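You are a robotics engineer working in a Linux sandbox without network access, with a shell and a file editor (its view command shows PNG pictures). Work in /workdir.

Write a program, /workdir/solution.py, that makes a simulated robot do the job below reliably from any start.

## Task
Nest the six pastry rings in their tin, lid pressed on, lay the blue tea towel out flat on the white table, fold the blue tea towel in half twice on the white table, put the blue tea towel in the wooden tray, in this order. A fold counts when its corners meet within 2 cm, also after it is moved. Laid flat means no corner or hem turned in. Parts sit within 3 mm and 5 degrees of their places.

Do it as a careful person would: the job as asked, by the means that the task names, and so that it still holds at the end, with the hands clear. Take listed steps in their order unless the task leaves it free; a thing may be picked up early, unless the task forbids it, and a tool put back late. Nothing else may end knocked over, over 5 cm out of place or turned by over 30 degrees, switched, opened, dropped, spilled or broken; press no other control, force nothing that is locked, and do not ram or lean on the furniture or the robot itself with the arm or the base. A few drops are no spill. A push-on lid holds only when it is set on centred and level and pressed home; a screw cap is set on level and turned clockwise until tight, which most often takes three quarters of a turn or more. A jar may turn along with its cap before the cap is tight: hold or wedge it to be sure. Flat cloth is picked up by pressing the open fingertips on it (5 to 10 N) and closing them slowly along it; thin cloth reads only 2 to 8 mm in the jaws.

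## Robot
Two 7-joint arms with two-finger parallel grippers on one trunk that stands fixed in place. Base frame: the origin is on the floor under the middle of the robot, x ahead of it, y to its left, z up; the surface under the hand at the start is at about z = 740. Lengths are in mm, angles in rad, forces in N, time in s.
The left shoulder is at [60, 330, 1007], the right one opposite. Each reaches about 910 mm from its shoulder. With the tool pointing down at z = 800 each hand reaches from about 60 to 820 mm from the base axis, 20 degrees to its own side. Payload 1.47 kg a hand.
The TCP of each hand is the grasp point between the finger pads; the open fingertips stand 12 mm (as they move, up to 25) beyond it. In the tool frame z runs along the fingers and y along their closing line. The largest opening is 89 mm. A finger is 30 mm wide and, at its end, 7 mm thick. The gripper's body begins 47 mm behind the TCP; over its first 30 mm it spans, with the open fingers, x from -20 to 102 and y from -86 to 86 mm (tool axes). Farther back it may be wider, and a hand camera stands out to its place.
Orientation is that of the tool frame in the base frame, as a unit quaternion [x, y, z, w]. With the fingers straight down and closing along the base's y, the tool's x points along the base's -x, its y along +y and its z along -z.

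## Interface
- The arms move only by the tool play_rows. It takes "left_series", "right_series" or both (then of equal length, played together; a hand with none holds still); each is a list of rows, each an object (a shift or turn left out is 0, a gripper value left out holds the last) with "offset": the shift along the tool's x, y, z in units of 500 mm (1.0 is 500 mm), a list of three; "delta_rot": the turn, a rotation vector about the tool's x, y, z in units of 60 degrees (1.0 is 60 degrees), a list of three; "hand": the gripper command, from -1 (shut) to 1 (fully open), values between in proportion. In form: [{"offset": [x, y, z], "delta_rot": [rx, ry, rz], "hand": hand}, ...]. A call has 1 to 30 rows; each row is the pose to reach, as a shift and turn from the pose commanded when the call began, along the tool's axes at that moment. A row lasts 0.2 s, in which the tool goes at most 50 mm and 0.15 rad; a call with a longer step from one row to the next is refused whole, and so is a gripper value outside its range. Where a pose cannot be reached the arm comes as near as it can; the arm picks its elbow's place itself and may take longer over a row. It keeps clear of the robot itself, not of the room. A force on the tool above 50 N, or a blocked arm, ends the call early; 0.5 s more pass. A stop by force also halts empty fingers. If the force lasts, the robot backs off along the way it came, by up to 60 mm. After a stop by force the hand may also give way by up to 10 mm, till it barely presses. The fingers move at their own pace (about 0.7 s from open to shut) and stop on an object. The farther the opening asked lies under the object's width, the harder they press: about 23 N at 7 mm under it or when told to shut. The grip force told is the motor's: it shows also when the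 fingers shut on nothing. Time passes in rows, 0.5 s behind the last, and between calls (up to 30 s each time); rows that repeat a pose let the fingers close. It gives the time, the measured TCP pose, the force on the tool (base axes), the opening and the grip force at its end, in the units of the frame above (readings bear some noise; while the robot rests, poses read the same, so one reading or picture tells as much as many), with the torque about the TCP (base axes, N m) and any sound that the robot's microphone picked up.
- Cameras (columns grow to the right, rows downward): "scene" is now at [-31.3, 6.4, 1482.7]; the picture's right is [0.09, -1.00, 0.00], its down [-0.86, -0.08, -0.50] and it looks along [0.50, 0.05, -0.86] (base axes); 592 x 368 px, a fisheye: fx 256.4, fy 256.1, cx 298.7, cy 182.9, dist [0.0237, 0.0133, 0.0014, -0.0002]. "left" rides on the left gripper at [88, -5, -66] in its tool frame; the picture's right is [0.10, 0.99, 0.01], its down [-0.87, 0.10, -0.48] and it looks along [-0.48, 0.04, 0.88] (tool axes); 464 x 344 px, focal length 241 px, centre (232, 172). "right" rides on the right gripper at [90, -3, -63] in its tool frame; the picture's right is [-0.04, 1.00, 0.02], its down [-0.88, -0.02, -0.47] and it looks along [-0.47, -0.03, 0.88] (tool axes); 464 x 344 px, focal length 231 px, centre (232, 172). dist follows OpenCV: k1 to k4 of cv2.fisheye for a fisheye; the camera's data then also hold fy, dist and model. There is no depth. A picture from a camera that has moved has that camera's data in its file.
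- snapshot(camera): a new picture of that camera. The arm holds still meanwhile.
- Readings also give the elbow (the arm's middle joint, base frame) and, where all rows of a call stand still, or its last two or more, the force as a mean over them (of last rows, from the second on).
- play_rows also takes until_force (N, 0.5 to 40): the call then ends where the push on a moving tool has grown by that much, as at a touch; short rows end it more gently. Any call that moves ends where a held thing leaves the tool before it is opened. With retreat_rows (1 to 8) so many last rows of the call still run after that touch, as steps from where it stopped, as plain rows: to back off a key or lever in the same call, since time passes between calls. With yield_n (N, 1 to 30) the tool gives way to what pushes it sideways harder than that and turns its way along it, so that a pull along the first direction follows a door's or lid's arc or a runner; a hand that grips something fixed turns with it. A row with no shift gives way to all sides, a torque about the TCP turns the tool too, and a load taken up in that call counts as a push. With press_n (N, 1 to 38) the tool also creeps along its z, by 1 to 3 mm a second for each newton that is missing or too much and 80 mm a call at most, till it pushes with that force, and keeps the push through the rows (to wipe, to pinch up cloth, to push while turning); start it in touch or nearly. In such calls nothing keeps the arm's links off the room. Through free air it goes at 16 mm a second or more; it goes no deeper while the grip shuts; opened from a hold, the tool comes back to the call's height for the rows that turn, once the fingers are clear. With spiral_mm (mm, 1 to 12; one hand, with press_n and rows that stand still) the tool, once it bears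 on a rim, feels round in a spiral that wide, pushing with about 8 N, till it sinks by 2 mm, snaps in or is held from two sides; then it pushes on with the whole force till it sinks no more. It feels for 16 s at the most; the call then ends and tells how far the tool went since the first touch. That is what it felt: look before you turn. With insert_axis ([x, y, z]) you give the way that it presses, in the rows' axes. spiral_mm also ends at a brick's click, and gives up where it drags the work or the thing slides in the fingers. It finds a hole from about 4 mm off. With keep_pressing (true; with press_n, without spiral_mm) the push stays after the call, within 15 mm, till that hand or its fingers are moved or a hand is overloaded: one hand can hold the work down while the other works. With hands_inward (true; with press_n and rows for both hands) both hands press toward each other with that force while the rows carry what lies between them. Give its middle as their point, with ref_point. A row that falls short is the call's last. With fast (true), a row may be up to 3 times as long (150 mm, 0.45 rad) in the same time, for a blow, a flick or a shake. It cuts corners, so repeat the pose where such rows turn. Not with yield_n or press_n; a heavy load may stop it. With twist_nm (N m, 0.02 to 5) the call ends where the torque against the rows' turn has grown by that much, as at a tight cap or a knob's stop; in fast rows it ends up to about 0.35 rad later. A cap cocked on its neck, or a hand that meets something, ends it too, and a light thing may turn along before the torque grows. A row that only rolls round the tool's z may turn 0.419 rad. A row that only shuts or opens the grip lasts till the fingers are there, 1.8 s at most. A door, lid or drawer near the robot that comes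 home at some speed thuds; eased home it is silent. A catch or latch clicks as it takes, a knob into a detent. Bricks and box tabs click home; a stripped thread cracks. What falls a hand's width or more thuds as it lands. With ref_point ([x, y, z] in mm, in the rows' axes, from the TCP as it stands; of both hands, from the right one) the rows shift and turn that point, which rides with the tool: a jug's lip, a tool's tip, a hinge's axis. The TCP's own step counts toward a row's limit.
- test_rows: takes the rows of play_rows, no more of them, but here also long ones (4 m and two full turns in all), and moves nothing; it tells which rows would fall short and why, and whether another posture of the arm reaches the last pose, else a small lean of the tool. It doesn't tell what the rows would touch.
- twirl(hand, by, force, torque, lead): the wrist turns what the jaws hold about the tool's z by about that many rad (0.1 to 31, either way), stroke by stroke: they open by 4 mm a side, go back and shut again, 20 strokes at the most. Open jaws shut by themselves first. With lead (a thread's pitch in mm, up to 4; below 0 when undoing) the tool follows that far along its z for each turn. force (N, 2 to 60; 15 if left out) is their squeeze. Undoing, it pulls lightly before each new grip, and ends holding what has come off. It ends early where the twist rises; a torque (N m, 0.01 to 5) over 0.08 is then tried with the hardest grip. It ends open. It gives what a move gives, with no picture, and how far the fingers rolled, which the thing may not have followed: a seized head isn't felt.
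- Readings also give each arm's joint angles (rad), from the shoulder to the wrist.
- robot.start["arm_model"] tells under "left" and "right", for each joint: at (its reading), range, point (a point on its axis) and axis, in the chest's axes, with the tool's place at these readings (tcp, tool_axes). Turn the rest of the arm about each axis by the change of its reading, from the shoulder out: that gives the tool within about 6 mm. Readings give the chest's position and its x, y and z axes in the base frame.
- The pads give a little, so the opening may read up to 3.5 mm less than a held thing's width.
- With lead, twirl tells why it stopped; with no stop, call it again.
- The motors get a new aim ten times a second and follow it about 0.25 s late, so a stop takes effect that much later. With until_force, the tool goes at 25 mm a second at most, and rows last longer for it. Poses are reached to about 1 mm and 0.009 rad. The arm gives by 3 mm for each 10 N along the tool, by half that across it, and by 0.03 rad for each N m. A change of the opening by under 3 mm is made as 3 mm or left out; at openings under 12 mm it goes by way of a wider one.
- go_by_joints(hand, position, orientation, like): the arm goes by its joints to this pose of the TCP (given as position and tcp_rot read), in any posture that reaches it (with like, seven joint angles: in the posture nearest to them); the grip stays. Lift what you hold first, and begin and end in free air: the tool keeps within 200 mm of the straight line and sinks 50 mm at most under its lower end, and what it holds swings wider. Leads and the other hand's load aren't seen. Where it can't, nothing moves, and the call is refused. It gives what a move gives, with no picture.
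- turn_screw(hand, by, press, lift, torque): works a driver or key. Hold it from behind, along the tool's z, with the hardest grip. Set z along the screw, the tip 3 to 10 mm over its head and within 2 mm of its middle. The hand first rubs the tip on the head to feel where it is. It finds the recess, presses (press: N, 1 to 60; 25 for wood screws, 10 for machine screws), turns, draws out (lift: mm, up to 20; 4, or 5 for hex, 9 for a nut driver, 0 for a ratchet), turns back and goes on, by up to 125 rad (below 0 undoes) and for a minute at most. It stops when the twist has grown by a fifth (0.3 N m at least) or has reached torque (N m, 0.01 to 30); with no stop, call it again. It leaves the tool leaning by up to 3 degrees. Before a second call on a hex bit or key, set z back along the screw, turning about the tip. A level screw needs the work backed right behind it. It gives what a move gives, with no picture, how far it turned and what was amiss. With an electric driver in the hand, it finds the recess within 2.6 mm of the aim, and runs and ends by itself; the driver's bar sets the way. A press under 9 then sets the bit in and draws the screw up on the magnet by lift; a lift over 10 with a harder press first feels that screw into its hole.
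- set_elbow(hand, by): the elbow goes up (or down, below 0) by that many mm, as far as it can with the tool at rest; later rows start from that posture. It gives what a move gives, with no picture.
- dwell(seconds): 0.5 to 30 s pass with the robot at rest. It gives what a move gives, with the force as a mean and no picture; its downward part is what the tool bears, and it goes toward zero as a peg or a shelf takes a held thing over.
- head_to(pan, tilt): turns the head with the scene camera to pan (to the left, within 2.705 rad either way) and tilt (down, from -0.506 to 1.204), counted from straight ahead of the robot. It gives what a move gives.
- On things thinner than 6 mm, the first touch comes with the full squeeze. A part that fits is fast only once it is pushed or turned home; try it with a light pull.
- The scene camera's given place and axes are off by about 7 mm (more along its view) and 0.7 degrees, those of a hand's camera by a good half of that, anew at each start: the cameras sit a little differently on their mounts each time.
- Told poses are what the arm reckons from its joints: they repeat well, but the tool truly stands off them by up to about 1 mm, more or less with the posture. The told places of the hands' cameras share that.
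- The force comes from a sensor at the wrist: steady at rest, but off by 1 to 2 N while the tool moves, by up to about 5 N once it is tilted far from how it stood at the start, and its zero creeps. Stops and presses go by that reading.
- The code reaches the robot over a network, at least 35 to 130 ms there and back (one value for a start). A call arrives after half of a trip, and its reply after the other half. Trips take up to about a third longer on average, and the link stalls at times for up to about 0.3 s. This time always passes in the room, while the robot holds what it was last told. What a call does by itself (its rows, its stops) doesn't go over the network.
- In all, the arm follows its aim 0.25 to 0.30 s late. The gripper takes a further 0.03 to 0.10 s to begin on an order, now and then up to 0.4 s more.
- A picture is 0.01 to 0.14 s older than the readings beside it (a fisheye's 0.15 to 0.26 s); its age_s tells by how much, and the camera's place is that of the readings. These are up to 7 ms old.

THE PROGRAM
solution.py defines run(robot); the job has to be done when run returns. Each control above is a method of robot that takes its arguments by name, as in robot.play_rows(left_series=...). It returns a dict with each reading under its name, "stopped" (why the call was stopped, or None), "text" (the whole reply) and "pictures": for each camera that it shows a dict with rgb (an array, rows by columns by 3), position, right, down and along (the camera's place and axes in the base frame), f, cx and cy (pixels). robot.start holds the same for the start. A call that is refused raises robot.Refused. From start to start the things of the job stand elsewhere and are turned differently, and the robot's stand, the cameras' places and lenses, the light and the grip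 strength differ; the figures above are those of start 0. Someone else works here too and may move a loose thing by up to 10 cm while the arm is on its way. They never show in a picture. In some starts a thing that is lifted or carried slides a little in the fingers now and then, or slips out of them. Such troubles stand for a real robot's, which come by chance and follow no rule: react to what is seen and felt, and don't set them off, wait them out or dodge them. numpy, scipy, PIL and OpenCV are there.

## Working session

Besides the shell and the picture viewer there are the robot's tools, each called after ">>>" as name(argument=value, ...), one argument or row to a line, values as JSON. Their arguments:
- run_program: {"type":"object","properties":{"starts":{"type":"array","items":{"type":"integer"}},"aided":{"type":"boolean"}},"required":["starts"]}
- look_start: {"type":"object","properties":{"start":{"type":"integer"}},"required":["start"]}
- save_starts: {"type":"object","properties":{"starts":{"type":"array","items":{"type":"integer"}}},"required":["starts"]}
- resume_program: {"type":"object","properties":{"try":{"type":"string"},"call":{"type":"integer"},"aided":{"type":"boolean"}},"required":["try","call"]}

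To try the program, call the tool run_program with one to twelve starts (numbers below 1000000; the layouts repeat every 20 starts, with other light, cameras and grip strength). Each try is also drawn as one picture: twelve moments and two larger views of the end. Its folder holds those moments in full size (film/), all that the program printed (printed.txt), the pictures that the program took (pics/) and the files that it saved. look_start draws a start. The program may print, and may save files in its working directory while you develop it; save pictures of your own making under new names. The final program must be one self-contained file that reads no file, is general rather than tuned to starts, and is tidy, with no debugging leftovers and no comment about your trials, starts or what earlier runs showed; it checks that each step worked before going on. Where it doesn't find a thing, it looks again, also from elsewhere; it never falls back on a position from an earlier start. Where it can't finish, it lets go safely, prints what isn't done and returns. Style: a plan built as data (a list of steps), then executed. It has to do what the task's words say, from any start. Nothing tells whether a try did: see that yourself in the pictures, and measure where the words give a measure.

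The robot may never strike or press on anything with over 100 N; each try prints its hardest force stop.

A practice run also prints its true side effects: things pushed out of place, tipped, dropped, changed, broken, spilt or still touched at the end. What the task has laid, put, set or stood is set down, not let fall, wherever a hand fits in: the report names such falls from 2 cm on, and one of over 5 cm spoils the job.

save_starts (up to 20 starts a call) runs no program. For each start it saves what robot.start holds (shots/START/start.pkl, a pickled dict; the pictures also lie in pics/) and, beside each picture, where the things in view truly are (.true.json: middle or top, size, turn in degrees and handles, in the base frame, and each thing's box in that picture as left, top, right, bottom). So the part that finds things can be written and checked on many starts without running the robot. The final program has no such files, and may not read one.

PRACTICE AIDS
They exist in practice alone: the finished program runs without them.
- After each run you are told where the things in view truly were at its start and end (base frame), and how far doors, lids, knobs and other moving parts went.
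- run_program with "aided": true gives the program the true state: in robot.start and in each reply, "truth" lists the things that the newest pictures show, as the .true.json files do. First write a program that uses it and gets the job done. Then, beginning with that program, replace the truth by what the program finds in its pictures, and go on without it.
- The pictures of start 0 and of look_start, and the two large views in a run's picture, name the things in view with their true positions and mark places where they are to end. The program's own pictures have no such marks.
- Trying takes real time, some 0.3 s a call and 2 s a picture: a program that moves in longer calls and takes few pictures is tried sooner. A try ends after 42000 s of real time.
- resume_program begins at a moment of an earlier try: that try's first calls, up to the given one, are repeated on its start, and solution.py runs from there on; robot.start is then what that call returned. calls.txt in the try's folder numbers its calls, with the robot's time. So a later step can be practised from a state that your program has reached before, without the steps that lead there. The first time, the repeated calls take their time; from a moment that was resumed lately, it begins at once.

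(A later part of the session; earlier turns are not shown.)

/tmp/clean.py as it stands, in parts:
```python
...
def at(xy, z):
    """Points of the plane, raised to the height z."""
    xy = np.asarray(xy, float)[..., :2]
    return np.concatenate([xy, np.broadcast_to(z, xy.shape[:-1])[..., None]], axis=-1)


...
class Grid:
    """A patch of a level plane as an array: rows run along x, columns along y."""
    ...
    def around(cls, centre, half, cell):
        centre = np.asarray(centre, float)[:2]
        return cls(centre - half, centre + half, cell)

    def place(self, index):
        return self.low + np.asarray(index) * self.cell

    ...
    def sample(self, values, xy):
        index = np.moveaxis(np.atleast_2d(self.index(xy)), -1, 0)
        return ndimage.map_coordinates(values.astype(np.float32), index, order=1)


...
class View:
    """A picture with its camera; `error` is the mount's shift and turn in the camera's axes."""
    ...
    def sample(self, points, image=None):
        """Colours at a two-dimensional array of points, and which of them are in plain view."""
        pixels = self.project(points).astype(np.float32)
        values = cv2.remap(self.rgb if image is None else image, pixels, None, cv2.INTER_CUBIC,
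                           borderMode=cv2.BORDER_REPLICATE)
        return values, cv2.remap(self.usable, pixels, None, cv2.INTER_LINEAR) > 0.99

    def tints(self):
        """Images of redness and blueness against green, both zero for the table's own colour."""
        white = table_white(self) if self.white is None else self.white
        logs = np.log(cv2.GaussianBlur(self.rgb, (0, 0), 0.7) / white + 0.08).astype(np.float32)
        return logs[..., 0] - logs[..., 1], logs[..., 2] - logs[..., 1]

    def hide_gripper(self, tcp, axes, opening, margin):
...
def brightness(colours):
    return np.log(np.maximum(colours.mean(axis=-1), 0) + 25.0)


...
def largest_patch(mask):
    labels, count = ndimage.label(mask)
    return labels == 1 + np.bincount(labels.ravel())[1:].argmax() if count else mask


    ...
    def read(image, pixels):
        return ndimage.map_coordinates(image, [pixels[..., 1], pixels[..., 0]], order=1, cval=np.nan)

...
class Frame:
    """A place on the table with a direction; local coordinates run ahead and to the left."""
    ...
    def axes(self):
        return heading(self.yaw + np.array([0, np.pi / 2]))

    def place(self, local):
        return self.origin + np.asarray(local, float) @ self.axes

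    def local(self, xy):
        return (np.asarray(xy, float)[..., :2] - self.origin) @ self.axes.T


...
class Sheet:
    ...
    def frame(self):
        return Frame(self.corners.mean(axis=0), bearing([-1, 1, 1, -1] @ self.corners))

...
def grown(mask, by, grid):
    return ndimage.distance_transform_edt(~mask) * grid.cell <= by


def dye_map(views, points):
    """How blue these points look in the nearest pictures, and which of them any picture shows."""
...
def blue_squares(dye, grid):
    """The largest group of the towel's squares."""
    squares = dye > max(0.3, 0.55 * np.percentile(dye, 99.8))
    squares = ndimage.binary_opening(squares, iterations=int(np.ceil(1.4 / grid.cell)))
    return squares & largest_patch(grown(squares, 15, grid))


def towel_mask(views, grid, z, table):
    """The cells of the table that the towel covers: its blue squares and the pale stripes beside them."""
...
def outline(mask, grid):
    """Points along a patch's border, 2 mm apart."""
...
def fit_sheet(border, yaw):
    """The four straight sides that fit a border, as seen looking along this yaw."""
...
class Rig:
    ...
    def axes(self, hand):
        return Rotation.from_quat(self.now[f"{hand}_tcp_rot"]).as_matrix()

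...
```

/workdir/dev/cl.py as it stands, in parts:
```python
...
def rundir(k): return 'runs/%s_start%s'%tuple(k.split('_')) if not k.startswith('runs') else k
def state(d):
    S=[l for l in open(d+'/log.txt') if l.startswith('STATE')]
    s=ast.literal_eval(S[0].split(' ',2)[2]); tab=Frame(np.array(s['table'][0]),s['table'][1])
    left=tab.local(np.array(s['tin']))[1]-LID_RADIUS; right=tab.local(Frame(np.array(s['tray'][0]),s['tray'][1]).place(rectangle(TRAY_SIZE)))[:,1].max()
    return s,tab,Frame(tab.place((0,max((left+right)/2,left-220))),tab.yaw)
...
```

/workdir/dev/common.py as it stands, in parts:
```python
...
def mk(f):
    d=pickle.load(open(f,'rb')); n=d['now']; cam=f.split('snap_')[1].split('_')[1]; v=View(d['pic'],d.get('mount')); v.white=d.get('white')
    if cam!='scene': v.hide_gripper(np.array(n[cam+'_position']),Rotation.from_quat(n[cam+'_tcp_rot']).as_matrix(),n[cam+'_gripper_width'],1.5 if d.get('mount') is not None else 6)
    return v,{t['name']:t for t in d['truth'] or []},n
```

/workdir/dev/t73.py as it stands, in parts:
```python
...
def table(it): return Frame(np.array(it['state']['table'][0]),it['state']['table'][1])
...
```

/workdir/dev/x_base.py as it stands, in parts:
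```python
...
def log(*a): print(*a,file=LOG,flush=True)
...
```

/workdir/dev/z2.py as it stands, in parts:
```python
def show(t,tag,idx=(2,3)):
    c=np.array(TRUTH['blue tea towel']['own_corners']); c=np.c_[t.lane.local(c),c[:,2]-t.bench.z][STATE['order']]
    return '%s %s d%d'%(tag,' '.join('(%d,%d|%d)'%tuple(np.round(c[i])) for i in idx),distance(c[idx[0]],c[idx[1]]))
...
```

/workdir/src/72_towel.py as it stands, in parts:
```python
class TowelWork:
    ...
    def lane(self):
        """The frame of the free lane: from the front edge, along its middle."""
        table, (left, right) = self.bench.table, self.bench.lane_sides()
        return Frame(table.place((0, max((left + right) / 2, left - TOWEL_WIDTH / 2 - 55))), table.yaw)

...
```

View /workdir/view/a235.png

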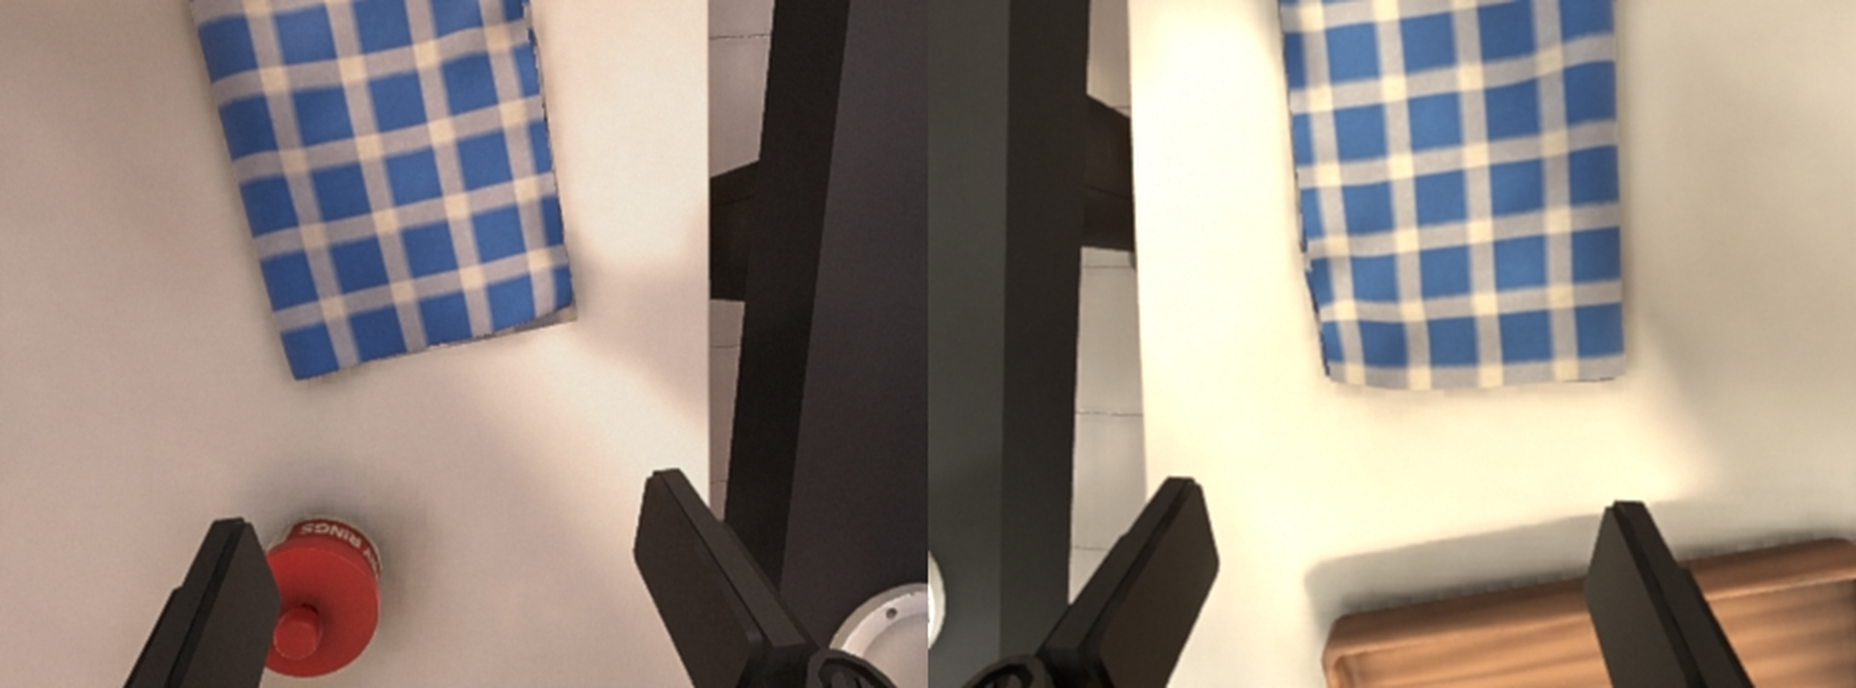

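```bash
cd /workdir && cat src/20_view.py; grep -n "white" src/*.py; cat dev/cl.py; ls dev | tr '\n' ' '
```

```text
# ---------------------------------------------------------------- pictures


class View:
    """A picture with its camera; `error` is the mount's shift and turn in the camera's axes."""

    def __init__(self, picture, error=None):
        self.picture = picture
        self.rgb = picture["rgb"].astype(np.float32)
        self.usable = np.ones(self.rgb.shape[:2], np.float32)
        self.white = None
        self.correct(np.zeros(6) if error is None else error)

    def correct(self, error):
        told = np.array([self.picture[axis] for axis in ("right", "down", "along")], float)
        self.position = np.asarray(self.picture["position"], float) + error[:3] @ told
        self.axes = turn(error[3:]) @ told

    def project(self, points):
        picture = self.picture
        x, y, z = np.moveaxis((points - self.position) @ self.axes.T, -1, 0)
        if picture.get("model") == "fisheye":
            off_axis = np.hypot(x, y) + 1e-9
            angle = np.arctan2(off_axis, z)
            scale = angle * np.polyval([*picture["dist"][::-1], 1.0], angle ** 2) / off_axis
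        else:
            scale = 1.0 / np.maximum(z, 1.0)
        return np.stack([picture["cx"] + picture["f"] * scale * x,
                         picture["cy"] + picture.get("fy", picture["f"]) * scale * y], axis=-1)

    def sample(self, points, image=None):
        """Colours at a two-dimensional array of points, and which of them are in plain view."""
        pixels = self.project(points).astype(np.float32)
        values = cv2.remap(self.rgb if image is None else image, pixels, None, cv2.INTER_CUBIC,
                           borderMode=cv2.BORDER_REPLICATE)
        return values, cv2.remap(self.usable, pixels, None, cv2.INTER_LINEAR) > 0.99

    def tints(self):
        """Images of redness and blueness against green, both zero for the table's own colour."""
        white = table_white(self) if self.white is None else self.white
        logs = np.log(cv2.GaussianBlur(self.rgb, (0, 0), 0.7) / white + 0.08).astype(np.float32)
        return logs[..., 0] - logs[..., 1], logs[..., 2] - logs[..., 1]

    def hide_gripper(self, tcp, axes, opening, margin):
        inner, tip = opening / 2, fingertip(opening)
        boxes = [((-15, 15), (inner, inner + 8), (-40, tip)),
                 ((-16, 16), (inner, inner + 13), (-40, tip - 11)),
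                 ((-20, 20), (inner, inner + 36), (-70, tip - 50)),
                 ((-20, 22), (0, 86), (-70, -44))]
        for xs, ys, zs in boxes:
            spans = [(low - margin, high + margin) for low, high in (xs, ys, zs)]
            corners = np.stack(np.meshgrid(*spans), axis=-1).reshape(-1, 3)
            for side in (1, -1):
                pixels = self.project(tcp + (corners * [1, side, 1]) @ axes.T)
                cv2.fillConvexPoly(self.usable, cv2.convexHull(pixels.astype(np.int32)), 0)


def brightness(colours):
    return np.log(np.maximum(colours.mean(axis=-1), 0) + 25.0)


def table_white(view):
    """The table's colour: that of the picture's bright, even parts."""
    light = ndimage.gaussian_filter(brightness(view.rgb), 1.5)
    even = (ndimage.maximum_filter(light, 15) - ndimage.minimum_filter(light, 15) < 0.1) & (view.usable > 0)
    even &= light > np.percentile(light, 40)
    return np.median(view.rgb[even if even.sum() > 200 else light >= np.percentile(light, 90)], axis=0)


def largest_patch(mask):
    labels, count = ndimage.label(mask)
    return labels == 1 + np.bincount(labels.ravel())[1:].argmax() if count else mask


src/20_view.py:11:        self.white = None
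src/20_view.py:40:        white = table_white(self) if self.white is None else self.white
src/20_view.py:41:        logs = np.log(cv2.GaussianBlur(self.rgb, (0, 0), 0.7) / white + 0.08).astype(np.float32)
src/20_view.py:62:def table_white(view):
src/40_rig.py:11:        self.white = {}
src/40_rig.py:50:        view.white = self.white.get(camera)
src/50_bench.py:133:        self.rig.white = {hand: np.median([table_white(view) for view in views[hand]], axis=0) for hand in HANDS}
import re,ast,os
exec(open('/workdir/dev/common.py').read())
def rundir(k): return 'runs/%s_start%s'%tuple(k.split('_')) if not k.startswith('runs') else k
def state(d):
    S=[l for l in open(d+'/log.txt') if l.startswith('STATE')]
    s=ast.literal_eval(S[0].split(' ',2)[2]); tab=Frame(np.array(s['table'][0]),s['table'][1])
    left=tab.local(np.array(s['tin']))[1]-LID_RADIUS; right=tab.local(Frame(np.array(s['tray'][0]),s['tray'][1]).place(rectangle(TRAY_SIZE)))[:,1].max()
    return s,tab,Frame(tab.place((0,max((left+right)/2,left-220))),tab.yaw)
def clog(d):
    """rows: call, tag, corners (NR FR FL NL) in lane coords, top, hands"""
    s,tab,lane=state(d); R=[]; order=[0,1,2,3]
    for l in open(d+'/corners.txt'):
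        n,tag,c,top,h=ast.literal_eval(l); c=np.array(c); c=np.c_[lane.local(c),c[:,2]-s['z']]; h=np.array(h); h=np.c_[lane.local(h),h[:,2]-s['z'],h[:,3]]
        if np.sort(cdist(c,c).ravel())[4]>290 and c[:,2].max()<40:
            k=np.argsort(c[:,0]); near=k[:2][np.argsort(c[k[:2],1])]; far=k[2:][np.argsort(c[k[2:],1])]; order=[near[0],far[0],far[1],near[1]]
        R.append((n,tag,c[order],top-s['z'],h))
    return R
f=lambda v:'(%d,%d|%d)'%tuple(np.round(v[:3]))
if __name__=='__main__' and len(sys.argv)>1 and sys.argv[0].endswith('cl.py'):
    for a in sys.argv[1:]:
        k,n0,n1=a.split(':'); print(k); last=None
        for n,tag,c,top,h in clog(rundir(k)):
            if int(n0)<=n<=int(n1) and (last is None or np.abs(c-last).max()>1.6):
                print(n,tag[:7],*map(f,c),'g%d'%cdist(c,c).max() if cdist(c,c).max()<99 else ''); last=c
base0.py base1.py cache_114_start200.pkl cache_114_start201.pkl cache_114_start202.pkl cache_114_start203.pkl cache_114_start204.pkl cache_114_start205.pkl cache_114_start206.pkl cache_114_start207.pkl cache_114_start208.pkl cache_114_start209.pkl cache_114_start210.pkl cache_114_start211.pkl cache_128_start213.pkl cache_128_start214.pkl cache_128_start217.pkl cache_128_start219.pkl cache_128_start221.pkl cl.py common.py crop.py ed.py g139.py geo.py hv.py lanes.py lay.py lay2.py lg.py lg.sh lim.py mk.sh mkres.sh mkx.sh mm.sh mont.py mos.py overview.py par.py pinches.py pm.py rl.py sheets.pkl solution_114.py solution_128.py solution_139.py states114.py states128.py states133.py t1.py t10.py t11.py t11b.py t12.py t2.py t20.py t21.py t22.py t23.py t24.py t25.py t26.py t27.py t28.py t29.py t3.py t30.py t31.py t32.py t33.py t34.py t35.py t36.py t37.py t38.py t39.py t4.py t40.py t41.py t42.py t43.py t44.py t45.py t46.py t47.py t48.py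 t49.py t5.py t50.py t51.py t52.py t53.py t54.py t55.py t6.py t60.py t61.py t62.py t63.py t64.py t65.py t66.py t67.py t7.py t70.py t71.py t72.py t73.py t74.py t75.py t76.py t77.py t78.py t79.py t8.py t80.py t81.py t9.py t90.py t91.py t95.py t96.py t97.py t98.py t99.py t_cal.py t_cal2.py t_coarse.py t_mount.py tc.pkl top.py tv.py ua.py unused.py v.py v25.sh v_settle.py x1.py x10.py x11.py x11h.py x12.py x13.py x13h.py x14.py x15.py x15h.py x16.py x17.py x18.py x19.py x2.py x3.py x4.py x5.py x5h.py x6.py x7.py x8.py x9.py x_base.py y1.py y2.py y3.py y4.py y5.py y6.py y7.py y8.py y_base.py yr.py z1.py z10.py z11.py z12.py z13.py z14.py z15.py z16.py z17.py z18.py z19.py z2.py z20.py z21.py z22.py z23.py z24.py z25.py z26.py z27.py z28.py z29.py z3.py z30.py z31.py z32.py z33.py z34.py z35.py z36.py z4.py z40.py z5.py z6.py z7.py z8.py z9.py z_arch.py z_base.py z_flip.py z_funnel.py z_unc.py 
```

```bash
cd /workdir && cat dev/common.py; cat > dev/u1.py <<'E'
import glob,pickle,sys
exec(open('/workdir/dev/cl.py').read())
from PIL import Image
def load(d,n):
    p=pickle.load(open(glob.glob(d+'/snap_%03d_*'%n)[0],'rb')); cam=glob.glob(d+'/snap_%03d_*'%n)[0].split('_')[3]
    v=View(p['pic'],p['mount']); v.white=p['white']; now=p['now']
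    v.hide_gripper(np.array(now[cam+'_position']),Rotation.from_quat(now[cam+'_tcp_rot']).as_matrix(),now[cam+'_gripper_width'],1.5); return v,p
if __name__=='__main__':
    d=rundir(sys.argv[1]); ns=list(map(int,sys.argv[2:])); s,tab,lane=state(d)
    V=[load(d,n)[0] for n in ns]; print([v.white for v in V])
    g=Grid.around(lane.place((200,0)),280,1.0); dye,seen=dye_map(V,at(g.xy,s['z']+3)); m=towel_mask(V,g,s['z']+3,tab)
    a=cv2.applyColorMap((np.clip((dye+0.2)/0.5,0,1)*255).astype(np.uint8),cv2.COLORMAP_JET)[...,::-1].copy()
    e=m^ndimage.binary_erosion(m); a[e]=0
    ims=[a]+[np.clip(v.sample(at(g.xy,s['z']+3))[0],0,255).astype(np.uint8) for v in V]
    Image.fromarray(np.hstack(ims)).save('view/u1.png')
    v=V[-1]; r,b=v.tints(); 
    for y in range(170,205,2): print(y,v.rgb[y,262],'%.2f %.2f'%(r[y,262],b[y,262]))
E
python dev/u1.py 140_235 91 92
```

```text
import sys,glob,pickle,json,time
for _f in sorted(glob.glob('/workdir/src/*.py')): exec(compile(open(_f).read(),_f,'exec'))
def shot(i):
    s=pickle.load(open(f'/workdir/shots/{i}/start.pkl','rb')); th={}
    for c in ('scene','left','right'):
        for t in json.load(open(f'/workdir/shots/{i}/pics/000_{c}.true.json'))['things']: th[t['name']]=t
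    return s,th
def load(f):
    d=pickle.load(open(f,'rb')); return d['pic'],{t['name']:t for t in d['truth'] or []},d['now']
def show(ims,cols,out='/workdir/view/a.png',sc=1,labels=None,flip=True):
    o=[]
    for k,im in enumerate(ims):
        im=np.clip(im,0,255).astype(np.uint8)
        if im.ndim==2: im=np.dstack([im]*3)
        if flip: im=im[::-1,::-1]
        im=cv2.resize(np.ascontiguousarray(im[:,:,::-1]),None,fx=sc,fy=sc,interpolation=cv2.INTER_AREA if sc<1 else cv2.INTER_CUBIC)
        if labels is not None: cv2.putText(im,str(labels[k]),(4,14),0,0.45,(0,255,255),1)
        o.append(im)
    H=max(i.shape[0] for i in o);W=max(i.shape[1] for i in o)
    o=[cv2.copyMakeBorder(i,0,H-i.shape[0],0,W-i.shape[1],0) for i in o]
    while len(o)%cols: o.append(np.zeros_like(o[0]))
    cv2.imwrite(out,np.vstack([np.hstack(o[j:j+cols]) for j in range(0,len(o),cols)]))
def alltruth(d):
    t={}
    for f in sorted(glob.glob(d+'/snap*.pkl'))[:13][::-1]: t.update(load(f)[1])
    return t
def mk(f):
    d=pickle.load(open(f,'rb')); n=d['now']; cam=f.split('snap_')[1].split('_')[1]; v=View(d['pic'],d.get('mount')); v.white=d.get('white')
    if cam!='scene': v.hide_gripper(np.array(n[cam+'_position']),Rotation.from_quat(n[cam+'_tcp_rot']).as_matrix(),n[cam+'_gripper_width'],1.5 if d.get('mount') is not None else 6)
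    return v,{t['name']:t for t in d['truth'] or []},n
[array([183. , 159.5, 146.5], dtype=float32), array([230., 218., 189.], dtype=float32)]
170 [ 75. 103. 141.] -0.31 0.40
172 [ 75. 104. 141.] -0.31 0.40
174 [ 75. 102. 140.] -0.30 0.40
176 [ 74. 101. 139.] -0.31 0.40
178 [ 75. 103. 141.] -0.31 0.40
180 [ 76. 103. 138.] -0.28 0.38
182 [108. 121. 142.] -0.15 0.26
184 [164. 161. 158.] -0.03 0.12
186 [188. 177. 163.] 0.01 0.06
188 [185. 172. 158.] 0.02 0.05
190 [186. 174. 159.] 0.01 0.05
192 [189. 176. 160.] 0.02 0.04
194 [201. 184. 161.] 0.03 0.01
196 [217. 196. 165.] 0.04 -0.02
198 [229. 207. 174.] 0.04 -0.03
200 [244. 222. 189.] 0.04 -0.02
202 [249. 227. 192.] 0.04 -0.02
204 [255. 234. 198.] 0.03 -0.02
```

View /workdir/view/u1.png

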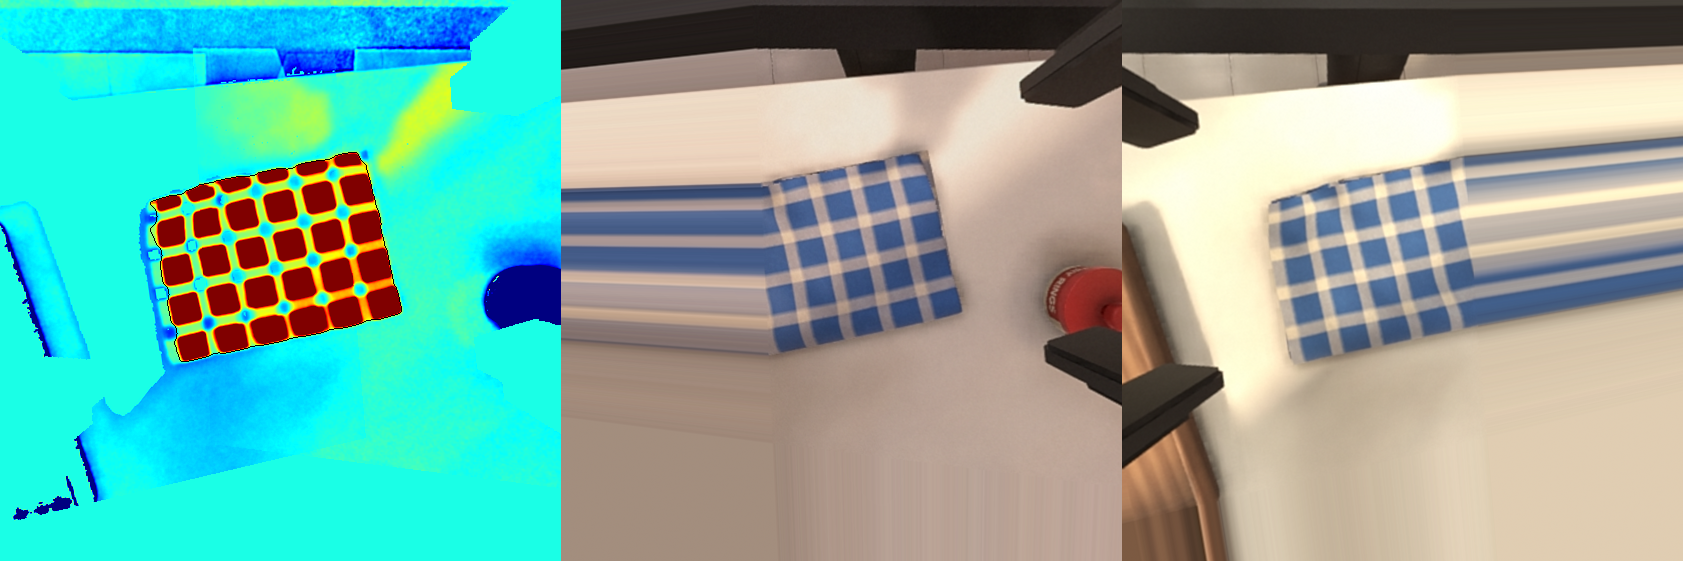

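```bash
cd /workdir && nproc && cat > dev/u2.py <<'E'
exec(open('/workdir/dev/cl.py').read())
S=[]
for d in sorted(glob.glob('runs/*_start*')):
    if int(d[5:8])<95 or not os.path.exists(d+'/log.txt'): continue
    try: s,tab,lane=state(d)
    except Exception: continue
    fs=sorted(glob.glob(d+'/snap_*_left_sheet.pkl')); got=0
    for f in fs[::-1]:
        n=int(f.split('snap_')[1][:3]); g=d+'/snap_%03d_right_sheet.pkl'%(n+1)
        if not os.path.exists(g): continue
        p=pickle.load(open(f,'rb')); t={x['name']:x for x in p['truth'] or []}.get('blue tea towel')
        if not t or t['lies_open']<0.995 or p.get('white') is None: continue
        c=np.array(t['own_corners'])
        if c[:,2].max()>s['z']+9: continue
        S.append((d,f,g,c,s['z'],(tab.origin,tab.yaw),(lane.origin,lane.yaw))); break
print(len(S),len({x[0].split('start')[1] for x in S}))
U={x[0].split('start')[1]:x for x in S}
pickle.dump(list(U.values()),open('dev/flat2.pkl','wb'))
E
python dev/u2.py
```

```text
2
58 57
```

```bash
cd /workdir && cat > dev/u3.py <<'E'
exec(open('/workdir/dev/cl.py').read())
S=pickle.load(open('dev/flat2.pkl','rb'))
def maps(views,points):
    out=[0.0,0.0,0.0]; seen=0.0
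    for view in views:
        red,blue=view.tints(); ims=[(blue-red)*(blue>-0.12)*(view.rgb[...,0]<240),(view.rgb[...,0]>=240).astype(np.float32),brightness(view.rgb).astype(np.float32)]
        for k,im in enumerate(ims):
            values,in_view=view.sample(points,im); weight=in_view/np.linalg.norm(points-view.position,axis=-1)**8; out[k]=out[k]+values*weight
        seen=seen+weight
    return [o/(seen+1e-60) for o in out],seen>0
def mask2(M,seen,grid,table,over=0.0,k=0.0,thr=0.075,lo=-0.04):
    dye,sat,light=M
    seen=seen&(table.local(grid.xy)[...,0]>0)
    squares=blue_squares(dye*seen,grid)
    near=grown(squares,16,grid)&seen; around=grown(near,25,grid)&~near&seen
    dye=dye+over*sat.clip(0,1)
    total,lum,weight=(cv2.GaussianBlur(around*layer,(0,0),12/grid.cell) for layer in (dye.clip(lo,0.16),light,1.0))
    dark=(lum/(weight+1e-9)-light).clip(-0.3,0.3)
    mask=near&(dye+k*dark>thr+total/(weight+1e-4))
    return largest_patch(ndimage.binary_fill_holes(~grown(~grown(mask,14,grid),14,grid)))
V=eval(sys.argv[1]); R=[]
for d,f,g,c,z,tab,lane in S:
    tab=Frame(*tab); lane=Frame(*lane); views=[mk(f)[0],mk(g)[0]]; grid=Grid.around(lane.place((250,0)),380,1.5); M,seen=maps(views,at(grid.xy,z+3)); row=[]
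    for v in V:
        sh=fit_sheet(outline(mask2(M,seen,grid,tab,**v),grid),lane.yaw); o=cdist(sh.corners,c[:,:2]).argmin(1); e=(sh.corners-c[o,:2])@sh.frame.axes.T
        row.append([-(e[0,0]+e[3,0])/2,-(e[0,1]+e[1,1])/2,(e[1,0]+e[2,0])/2,(e[2,1]+e[3,1])/2,sh.flaw])
    R.append(row)
    if np.abs(np.array(row)[:,:4]).max()>6 or np.array(row)[:,4].max()>11: print(d[5:],*[np.round(r).astype(int) for r in row])
R=np.array(R)
for k,v in enumerate(V): print(v,'mean %.1f rms %.2f  n>6: %d  flaw mean %.1f max %.1f'%(R[:,k,:4].mean(),np.sqrt((R[:,k,:4]**2).mean()),(np.abs(R[:,k,:4])>6).sum(),R[:,k,4].mean(),R[:,k,4].max()))
E
time python dev/u3.py "[{},dict(over=-0.04),dict(k=0.1,thr=0.09),dict(k=0.1,thr=0.09,over=-0.03),dict(k=0.15,thr=0.1,over=-0.02)]"
```

```text
100_start100 [ 0 -1  2  4 10] [ 0 -1  2  4 10] [-1 -1  1  4 11] [-1 -1  1  4 11] [-1 -2  1  4 11]
100_start105 [-1  0  2  4 12] [-1  0  2  4 12] [-1  0  2  4 12] [-1  0  2  4 12] [-1  0  1  3 12]
100_start107 [ 4  3 -1  2 14] [ 4  3 -1  2 14] [ 3  4 -1  2 14] [ 3  4 -1  2 14] [ 3  4 -1  2 14]
100_start108 [-1  0  1  0 12] [-1  0  1  0 12] [-1  0  1  0 12] [-1  0  1  0 12] [-1  0  0  0 12]
100_start115 [ 1 -1  2  4 15] [ 1 -1  2  4 15] [ 0 -2  2  4 15] [ 0 -2  2  4 15] [ 0 -2  2  4 14]
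102_start120 [ 0  2 -1  1 10] [ 0  2 -1  1 10] [-1  3 -2  1 11] [-1  3 -2  1 11] [-1  3 -2  1 11]
102_start123 [ 2 -1  0  2 14] [ 2 -1  0  2 14] [ 1 -2  0  2 13] [ 1 -2  0  2 13] [ 1 -2  0  2 13]
108_start132 [ 2 -2 -3  6 12] [ 2 -2 -3  6 12] [ 1 -2 -3  6 13] [ 1 -2 -3  6 13] [ 1 -2 -3  5 12]
108_start138 [-1 -1 -2  3 11] [-1 -1 -2  3 11] [ 0  0 -2  3 12] [ 0  0 -2  3 12] [-1  0 -3  3 12]
110_start151 [ 0 -3  4  4 13] [ 0 -3  4  4 13] [ 0 -3  3  4 13] [ 0 -3  3  4 13] [ 0 -3  3  4 12]
111_start167 [-1  0  0  3 13] [-1  0  0  3 13] [-1  0  0  3 14] [-1  0  0  3 14] [-1  0  0  3 14]
111_start171 [-3  9  5 -4 13] [-3  9  5 -4 13] [-3  9  4 -4 12] [-3  9  4 -4 12] [-5  8  4 -4 12]
111_start181 [ 1  0  0  3 11] [ 1  0  0  3 11] [ 0  0  0  3 12] [ 0  0  0  3 12] [ 0  0  0  3 12]
126_start203 [-2 -4  5  3 16] [-2 -4  5  3 16] [-1 -2  5  3 16] [-1 -2  5  3 16] [ 0 -2  5  2 16]
133_start219 [-2 -3  3  1 10] [-2 -3  3  1 10] [-2 -3  3  1 11] [-2 -3  3  1 11] [-2 -3  3  1 11]
134_start304 [-2 -3 11 11 19] [-2 -3 11 11 19] [-1 -3 11 11 19] [-1 -3 11 11 19] [-1 -3 11 11 19]
133_start305 [ 0 -4  1  5 11] [ 0 -4  1  5 11] [ 0 -4  0  4 11] [ 0 -4  0  4 11] [ 0 -4  0  4 11]
133_start306 [ 0  2  1  5 11] [ 0  2  1  5 11] [ 0  2  1  4 12] [ 0  2  1  4 12] [ 0  1  0  4 12]
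140_start235 [-8 -1  2  1  7] [-8  0  2  1  9] [-8 -1  2  1  8] [-8  1  2  1  9] [-8  0  2  0  9]
140_start317 [-1  0  4  3 11] [-1  0  4  3 11] [-1  0  3  3 12] [-1  0  3  3 12] [-2  0  3  3 12]
140_start320 [ 0  4  1  1 15] [ 0  4  1  1 15] [ 0  4  1  1 15] [ 0  4  1  1 15] [ 0  4  1  1 14]
140_start321 [ 4  0  0  5 18] [ 4  0  0  5 18] [ 4  0  0  5 18] [ 4  0  0  5 18] [ 4  0  0  4 18]
140_start322 [ 1 -1  3  5 16] [ 1 -1  3  5 16] [ 1 -1  3  4 15] [ 1 -1  3  4 15] [ 1 -1  3  4 15]
{} mean 0.4 rms 2.70  n>6: 5  flaw mean 10.6 max 19.2
{'over': -0.04} mean 0.4 rms 2.69  n>6: 5  flaw mean 10.6 max 19.2
{'k': 0.1, 'thr': 0.09} mean 0.2 rms 2.54  n>6: 4  flaw mean 10.7 max 19.1
{'k': 0.1, 'thr': 0.09, 'over': -0.03} mean 0.3 rms 2.54  n>6: 4  flaw mean 10.7 max 19.1
{'k': 0.15, 'thr': 0.1, 'over': -0.02} mean 0.1 rms 2.51  n>6: 4  flaw mean 10.7 max 18.7
real	0m31.485s
user	0m31.497s
sys	0m0.812s
```

```bash
cd /workdir && sed -n 1101,1150p runs/140_start235/log.txt | cut -c1-210; python dev/cl.py 140_235:650:690
```

```text
< sheet (., 1, 20) -> (Sheet([[240, -200], [472, -178], [442, 151], [210, 126]] blunt[0, 1, 3, 1] sides[232, 332, 232, 328] flaw4.2), (., .)) TOWEL [[241, -201, 742], [218, 119, 765], [220, 130, 734], [245, -19
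< slide_to_edge (., 1) -> [[240.1, -200.6], [472.1, -178.9], [442.2, 151.8], [210.6, 126.3]] TOWEL [[241, -201, 742], [218, 119, 765], [220, 130, 734], [245, -197, 734]] open 0.52
  #650 play 19  t=1169 real 2.7    ('l', [522.8, 0.9, 923.0], [-0.2, -0.1, 0.0], 88.9) ('r', [232.7, -26.5, 921.7], [-0.5, 0.9, -0.4], 88.9)
  #651 set_ 0 {'hand': 'right', 'by': 200} t=1170 real 0.8  REACH lbow: [11.0, -362.1, 1298.9]
right hand out of reach, approached as far as the arm can: row 1
chest position: [0.2, -0.3, 1006.9]
chest axes: [[1.0, 0.0, 0.0], [0.0, 1.0, 0.0001], [0.0, -0.0001, 1.0]]
head pan, tilt: [0.0, 0.901]  ('r', [232.7, -26.8, 921.4], [-0.2, 0.8, -0.8], 88.9)
  #652 play 6  t=1173 real 1.5    ('l', [443.3, 150.3, 872.4], [0.1, -0.3, -0.5], 88.9) ('r', [209.5, 125.9, 871.6], [-0.2, 0.7, -0.8], 88.9)
  #653 play 9  t=1176 real 1.7    ('r', [219.0, 117.4, 793.7], [-0.4, 1.1, -0.6], 88.9)
  #654 play 8 {'until_force': 5} t=1178 real 1.3    ('r', [210.5, 116.0, 756.2], [-0.3, 1.2, -0.6], 88.9)
  #655 play 12  t=1181 real 5.9    ('r', [224.3, 66.4, 791.7], [-0.6, 1.4, -0.6], 88.9)
  #656 play 8  t=1183 real 7.0    ('r', [222.3, 106.7, 770.2], [-3.3, -0.7, 2.4], 3.9)
< clasp (., right, [210.6, 126.3], 1) -> [215.7, 126.8] (88.90, 3.90)
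  #657 play 5  t=1184 real 6.5    ('r', [218.9, 85.7, 789.9], [0.4, 0.9, -1.2], 3.6)
  #658 play 5  t=1187 real 9.2    ('l', [435.3, 141.8, 774.6], [-0.1, -0.3, -0.5], 54.1)
  ! clearance 24 slack 285
  #659 play 15 {'press_n': 7} t=1190 real 17.4    ('l', [423.4, 123.9, 773.8], [0.8, 0.5, 4.9], 2.1)
  #660 play 1  t=1191 real 4.1    ('l', [417.7, 124.1, 791.5], [0.1, -0.2, -0.4], 2.1)
< scoop (., {left:Tip([442.2, 151.8] to-129 a1.57)}, 1.50, 40, 1.50) -> None (2.10, 3.60)
  #661 play 30  t=1198 real 30.3    ('l', [379.0, 91.0, 1106.0], [0.0, -0.3, -0.7], 2.1) ('r', [376.6, -108.7, 1107.2], [-0.4, 1.4, -1.2], 3.6)
  #662 play 1  t=1199 real 3.6    ('l', [368.5, 91.9, 1106.5], [0.0, -0.1, -0.6], 2.1) ('r', [386.8, -109.3, 1107.0], [-0.2, 0.9, -1.4], 3.6)
  #663 play 28  t=1205 real 27.8    ('l', [562.5, 110.7, 897.7], [0.2, -0.4, -0.1], 2.1) ('r', [581.3, -90.6, 897.4], [-0.4, 1.1, -0.9], 3.6)
  #664 play 8  t=1207 real 9.6    ('l', [463.7, 109.2, 882.0], [0.0, -0.4, -0.8], 2.1) ('r', [492.8, -93.9, 882.7], [-0.2, 1.0, -0.9], 3.6)
  #665 snap 171 left
  #666 snap 172 right
< lying_end (.) -> Frame([367.4, -143.6] 15.3) TOWEL [[369, -170, 749], [491, -74, 889], [490, -82, 885], [372, -167, 755]] open 0.3
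  #667 play 4  t=1209 real 6.8    ('l', [433.4, 97.9, 881.3], [-0.2, -0.1, -0.5], 2.1) ('r', [496.6, -98.9, 882.5], [-0.5, 1.2, -1.0], 3.6)
  #668 snap 173 left
  #669 snap 174 right
< lying_end (.) -> Frame([357.4, -106.4] 15.7) TOWEL [[369, -170, 749], [492, -79, 888], [492, -88, 885], [372, -167, 755]] open 0.29
  #670 play 11  t=1212 real 13.4    ('l', [341.6, 112.8, 821.4], [-0.1, -0.2, -0.6], 2.1) ('r', [397.3, -85.7, 818.3], [-0.5, 1.3, -0.9], 3.6)
  #671 play 9 {'until_force': 10} t=1215 real 11.4    ('l', [322.6, 107.7, 791.0], [-0.2, -0.4, -0.4], 2.1) ('r', [378.9, -90.9, 789.4], [-0.2, 1.2, -0.9], 3.6)
  #672 play 1  t=1216 real 4.0    ('l', [322.5, 107.4, 791.1], [-0.1, -0.1, -0.5], 29.9) ('r', [378.8, -91.0, 789.3], [-0.1, 1.2, -1.1], 29.6)
  #673 play 2  t=1217 real 3.7    ('l', [298.6, 101.3, 820.7], [-0.2, -0.5, -0.7], 69.9) ('r', [354.4, -97.5, 818.6], [-0.4, 1.0, -1.1], 69.7)
  #674 play 5  t=1219 real 3.6    ('l', [344.5, 112.6, 900.6], [-0.3, -0.2, -0.6], 69.9) ('r', [408.7, -82.1, 901.8], [-0.5, 1.2, -0.9], 69.7)
  #675 play 9  t=1222 real 3.0    ('r', [381.2, -64.6, 800.4], [-0.3, 1.2, -1.2], 0.0)
  #676 play 9  t=1224 real 8.2    ('r', [366.0, -93.1, 781.2], [-0.3, 1.1, -0.8], 0.0)
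  #677 play 11 {'press_n': 6} t=1227 real 13.1    ('r', [366.2, -92.5, 776.8], [-1.2, -0.5, 7.3], 0.0)
  #678 play 3  t=1228 real 3.4    ('r', [364.6, -93.1, 838.5], [-0.4, 1.5, -0.8], 0.0)
< press (., {right:Tip([357.4, -106.4] to61 a1.57)}) -> None (69.90, 0.00)
  #679 play 3  t=1230 real 0.9    ('r', [363.3, -110.1, 895.1], [-0.3, 0.8, -0.9], 88.4)
  #680 set_ 0 {'hand': 'right', 'by': 200} t=1231 real 0.8  REACH lbow: [65.8, -358.9, 1302.9]
right hand out of reach, approached as far as the arm can: row 1
chest position: [0.1, -0.2, 1006.9]
chest axes: [[1.0, 0.0, 0.0], [0.0, 1.0, 0.0], [0.0, 0.0, 1.0]]
head pan, tilt: [0.0, 0.901]  ('r', [363.1, -110.1, 894.8], [-0.3, 1.2, -0.9], 88.4)
  #681 snap 175 right
  #682 play 10  t=1233 real 5.0    ('r', [395.1, -133.1, 777.4], [0.1, 1.6, -0.2], 48.9)
  #683 play 10 {'press_n': 7} t=1237 real 17.1    ('r', [397.8, -130.4, 776.2], [-0.2, 2.2, 8.2], 17.2)
140_235
650 fold_ag (-24,-175|-6) (-20,-171|-14) (-13,157|-14) (-16,146|17) 
655 clasp (-25,-175|-6) (-20,-171|-14) (-4,134|21) (9,114|47) 
656 clasp (-28,-169|-9) (-21,-166|-17) (-1,134|19) (6,135|23) 
657 fold_ag (-28,-169|-9) (-21,-166|-17) (-5,115|44) (0,114|48) 
661 fold_ag (84,-129|53) (69,-99|56) (119,-84|362) (123,-76|365) 
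662 fold_ag (101,-138|53) (82,-109|56) (129,-86|362) (131,-78|365) 
663 fold_ag (106,-156|1) (109,-154|7) (324,-86|152) (326,-78|156) 
664 fold_ag (106,-156|1) (109,-154|7) (235,-80|138) (238,-72|141) 
667 fold_ag (106,-156|1) (109,-154|7) (236,-86|137) (237,-77|140) 
670 fold_ag (107,-156|1) (110,-154|7) (138,-64|72) (137,-56|77) 
671 fold_ag (110,-158|1) (112,-154|7) (119,-67|43) (118,-59|48) 
672 fold_ag (110,-158|1) (112,-154|7) (108,-83|41) (118,-63|49) 
673 fold_ag (110,-158|1) (112,-154|7) (77,-91|26) (102,-73|40) g93
674 fold_ag (110,-158|1) (112,-154|7) (82,-104|1) (92,-85|21) g77
676 press (110,-158|1) (113,-155|7) (79,-109|1) (82,-93|15) g72
677 press (110,-157|1) (113,-154|7) (79,-109|1) (87,-86|16) g75
678 press (110,-158|1) (113,-154|7) (79,-109|1) (81,-92|16) g73
682 arch (110,-159|1) (113,-156|7) (79,-112|1) (75,-97|14) g72
683 arch (119,-145|1) (125,-142|5) (82,-122|4) (74,-109|18) g62
684 arch (110,-159|1) (118,-153|8) (83,-119|1) (79,-105|15) g63
685 arch (109,-160|1) (118,-155|8) (82,-120|1) (77,-106|15) g64
```

```bash
cd /workdir && cat > dev/u4.py <<'E'
exec(open('/workdir/dev/cl.py').read())
d=rundir(sys.argv[1]); s,tab,lane=state(d); ims=[]
for n in map(int,sys.argv[2:]):
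    V=[mk(glob.glob(d+'/snap_%03d_*'%k)[0])[0] for k in (n,n+1)]
    g=Grid.around(lane.place((100,0)),220,1.0); P=at(g.xy,s['z']+3); dye,seen=dye_map(V,P); m=towel_mask(V,g,s['z']+3,tab)
    a=cv2.applyColorMap((np.clip((dye+0.2)/0.9,0,1)*255).astype(np.uint8),cv2.COLORMAP_JET)[...,::-1].copy(); a[~seen]=90; a[m^ndimage.binary_erosion(m,iterations=2)]=0
    ims+=[a]+[v.rgb[::-1,::-1] for v in V]
show(ims,3,sc=1.2)
E
python dev/u4.py 140_235 171 173
```

```text
(no output)
```

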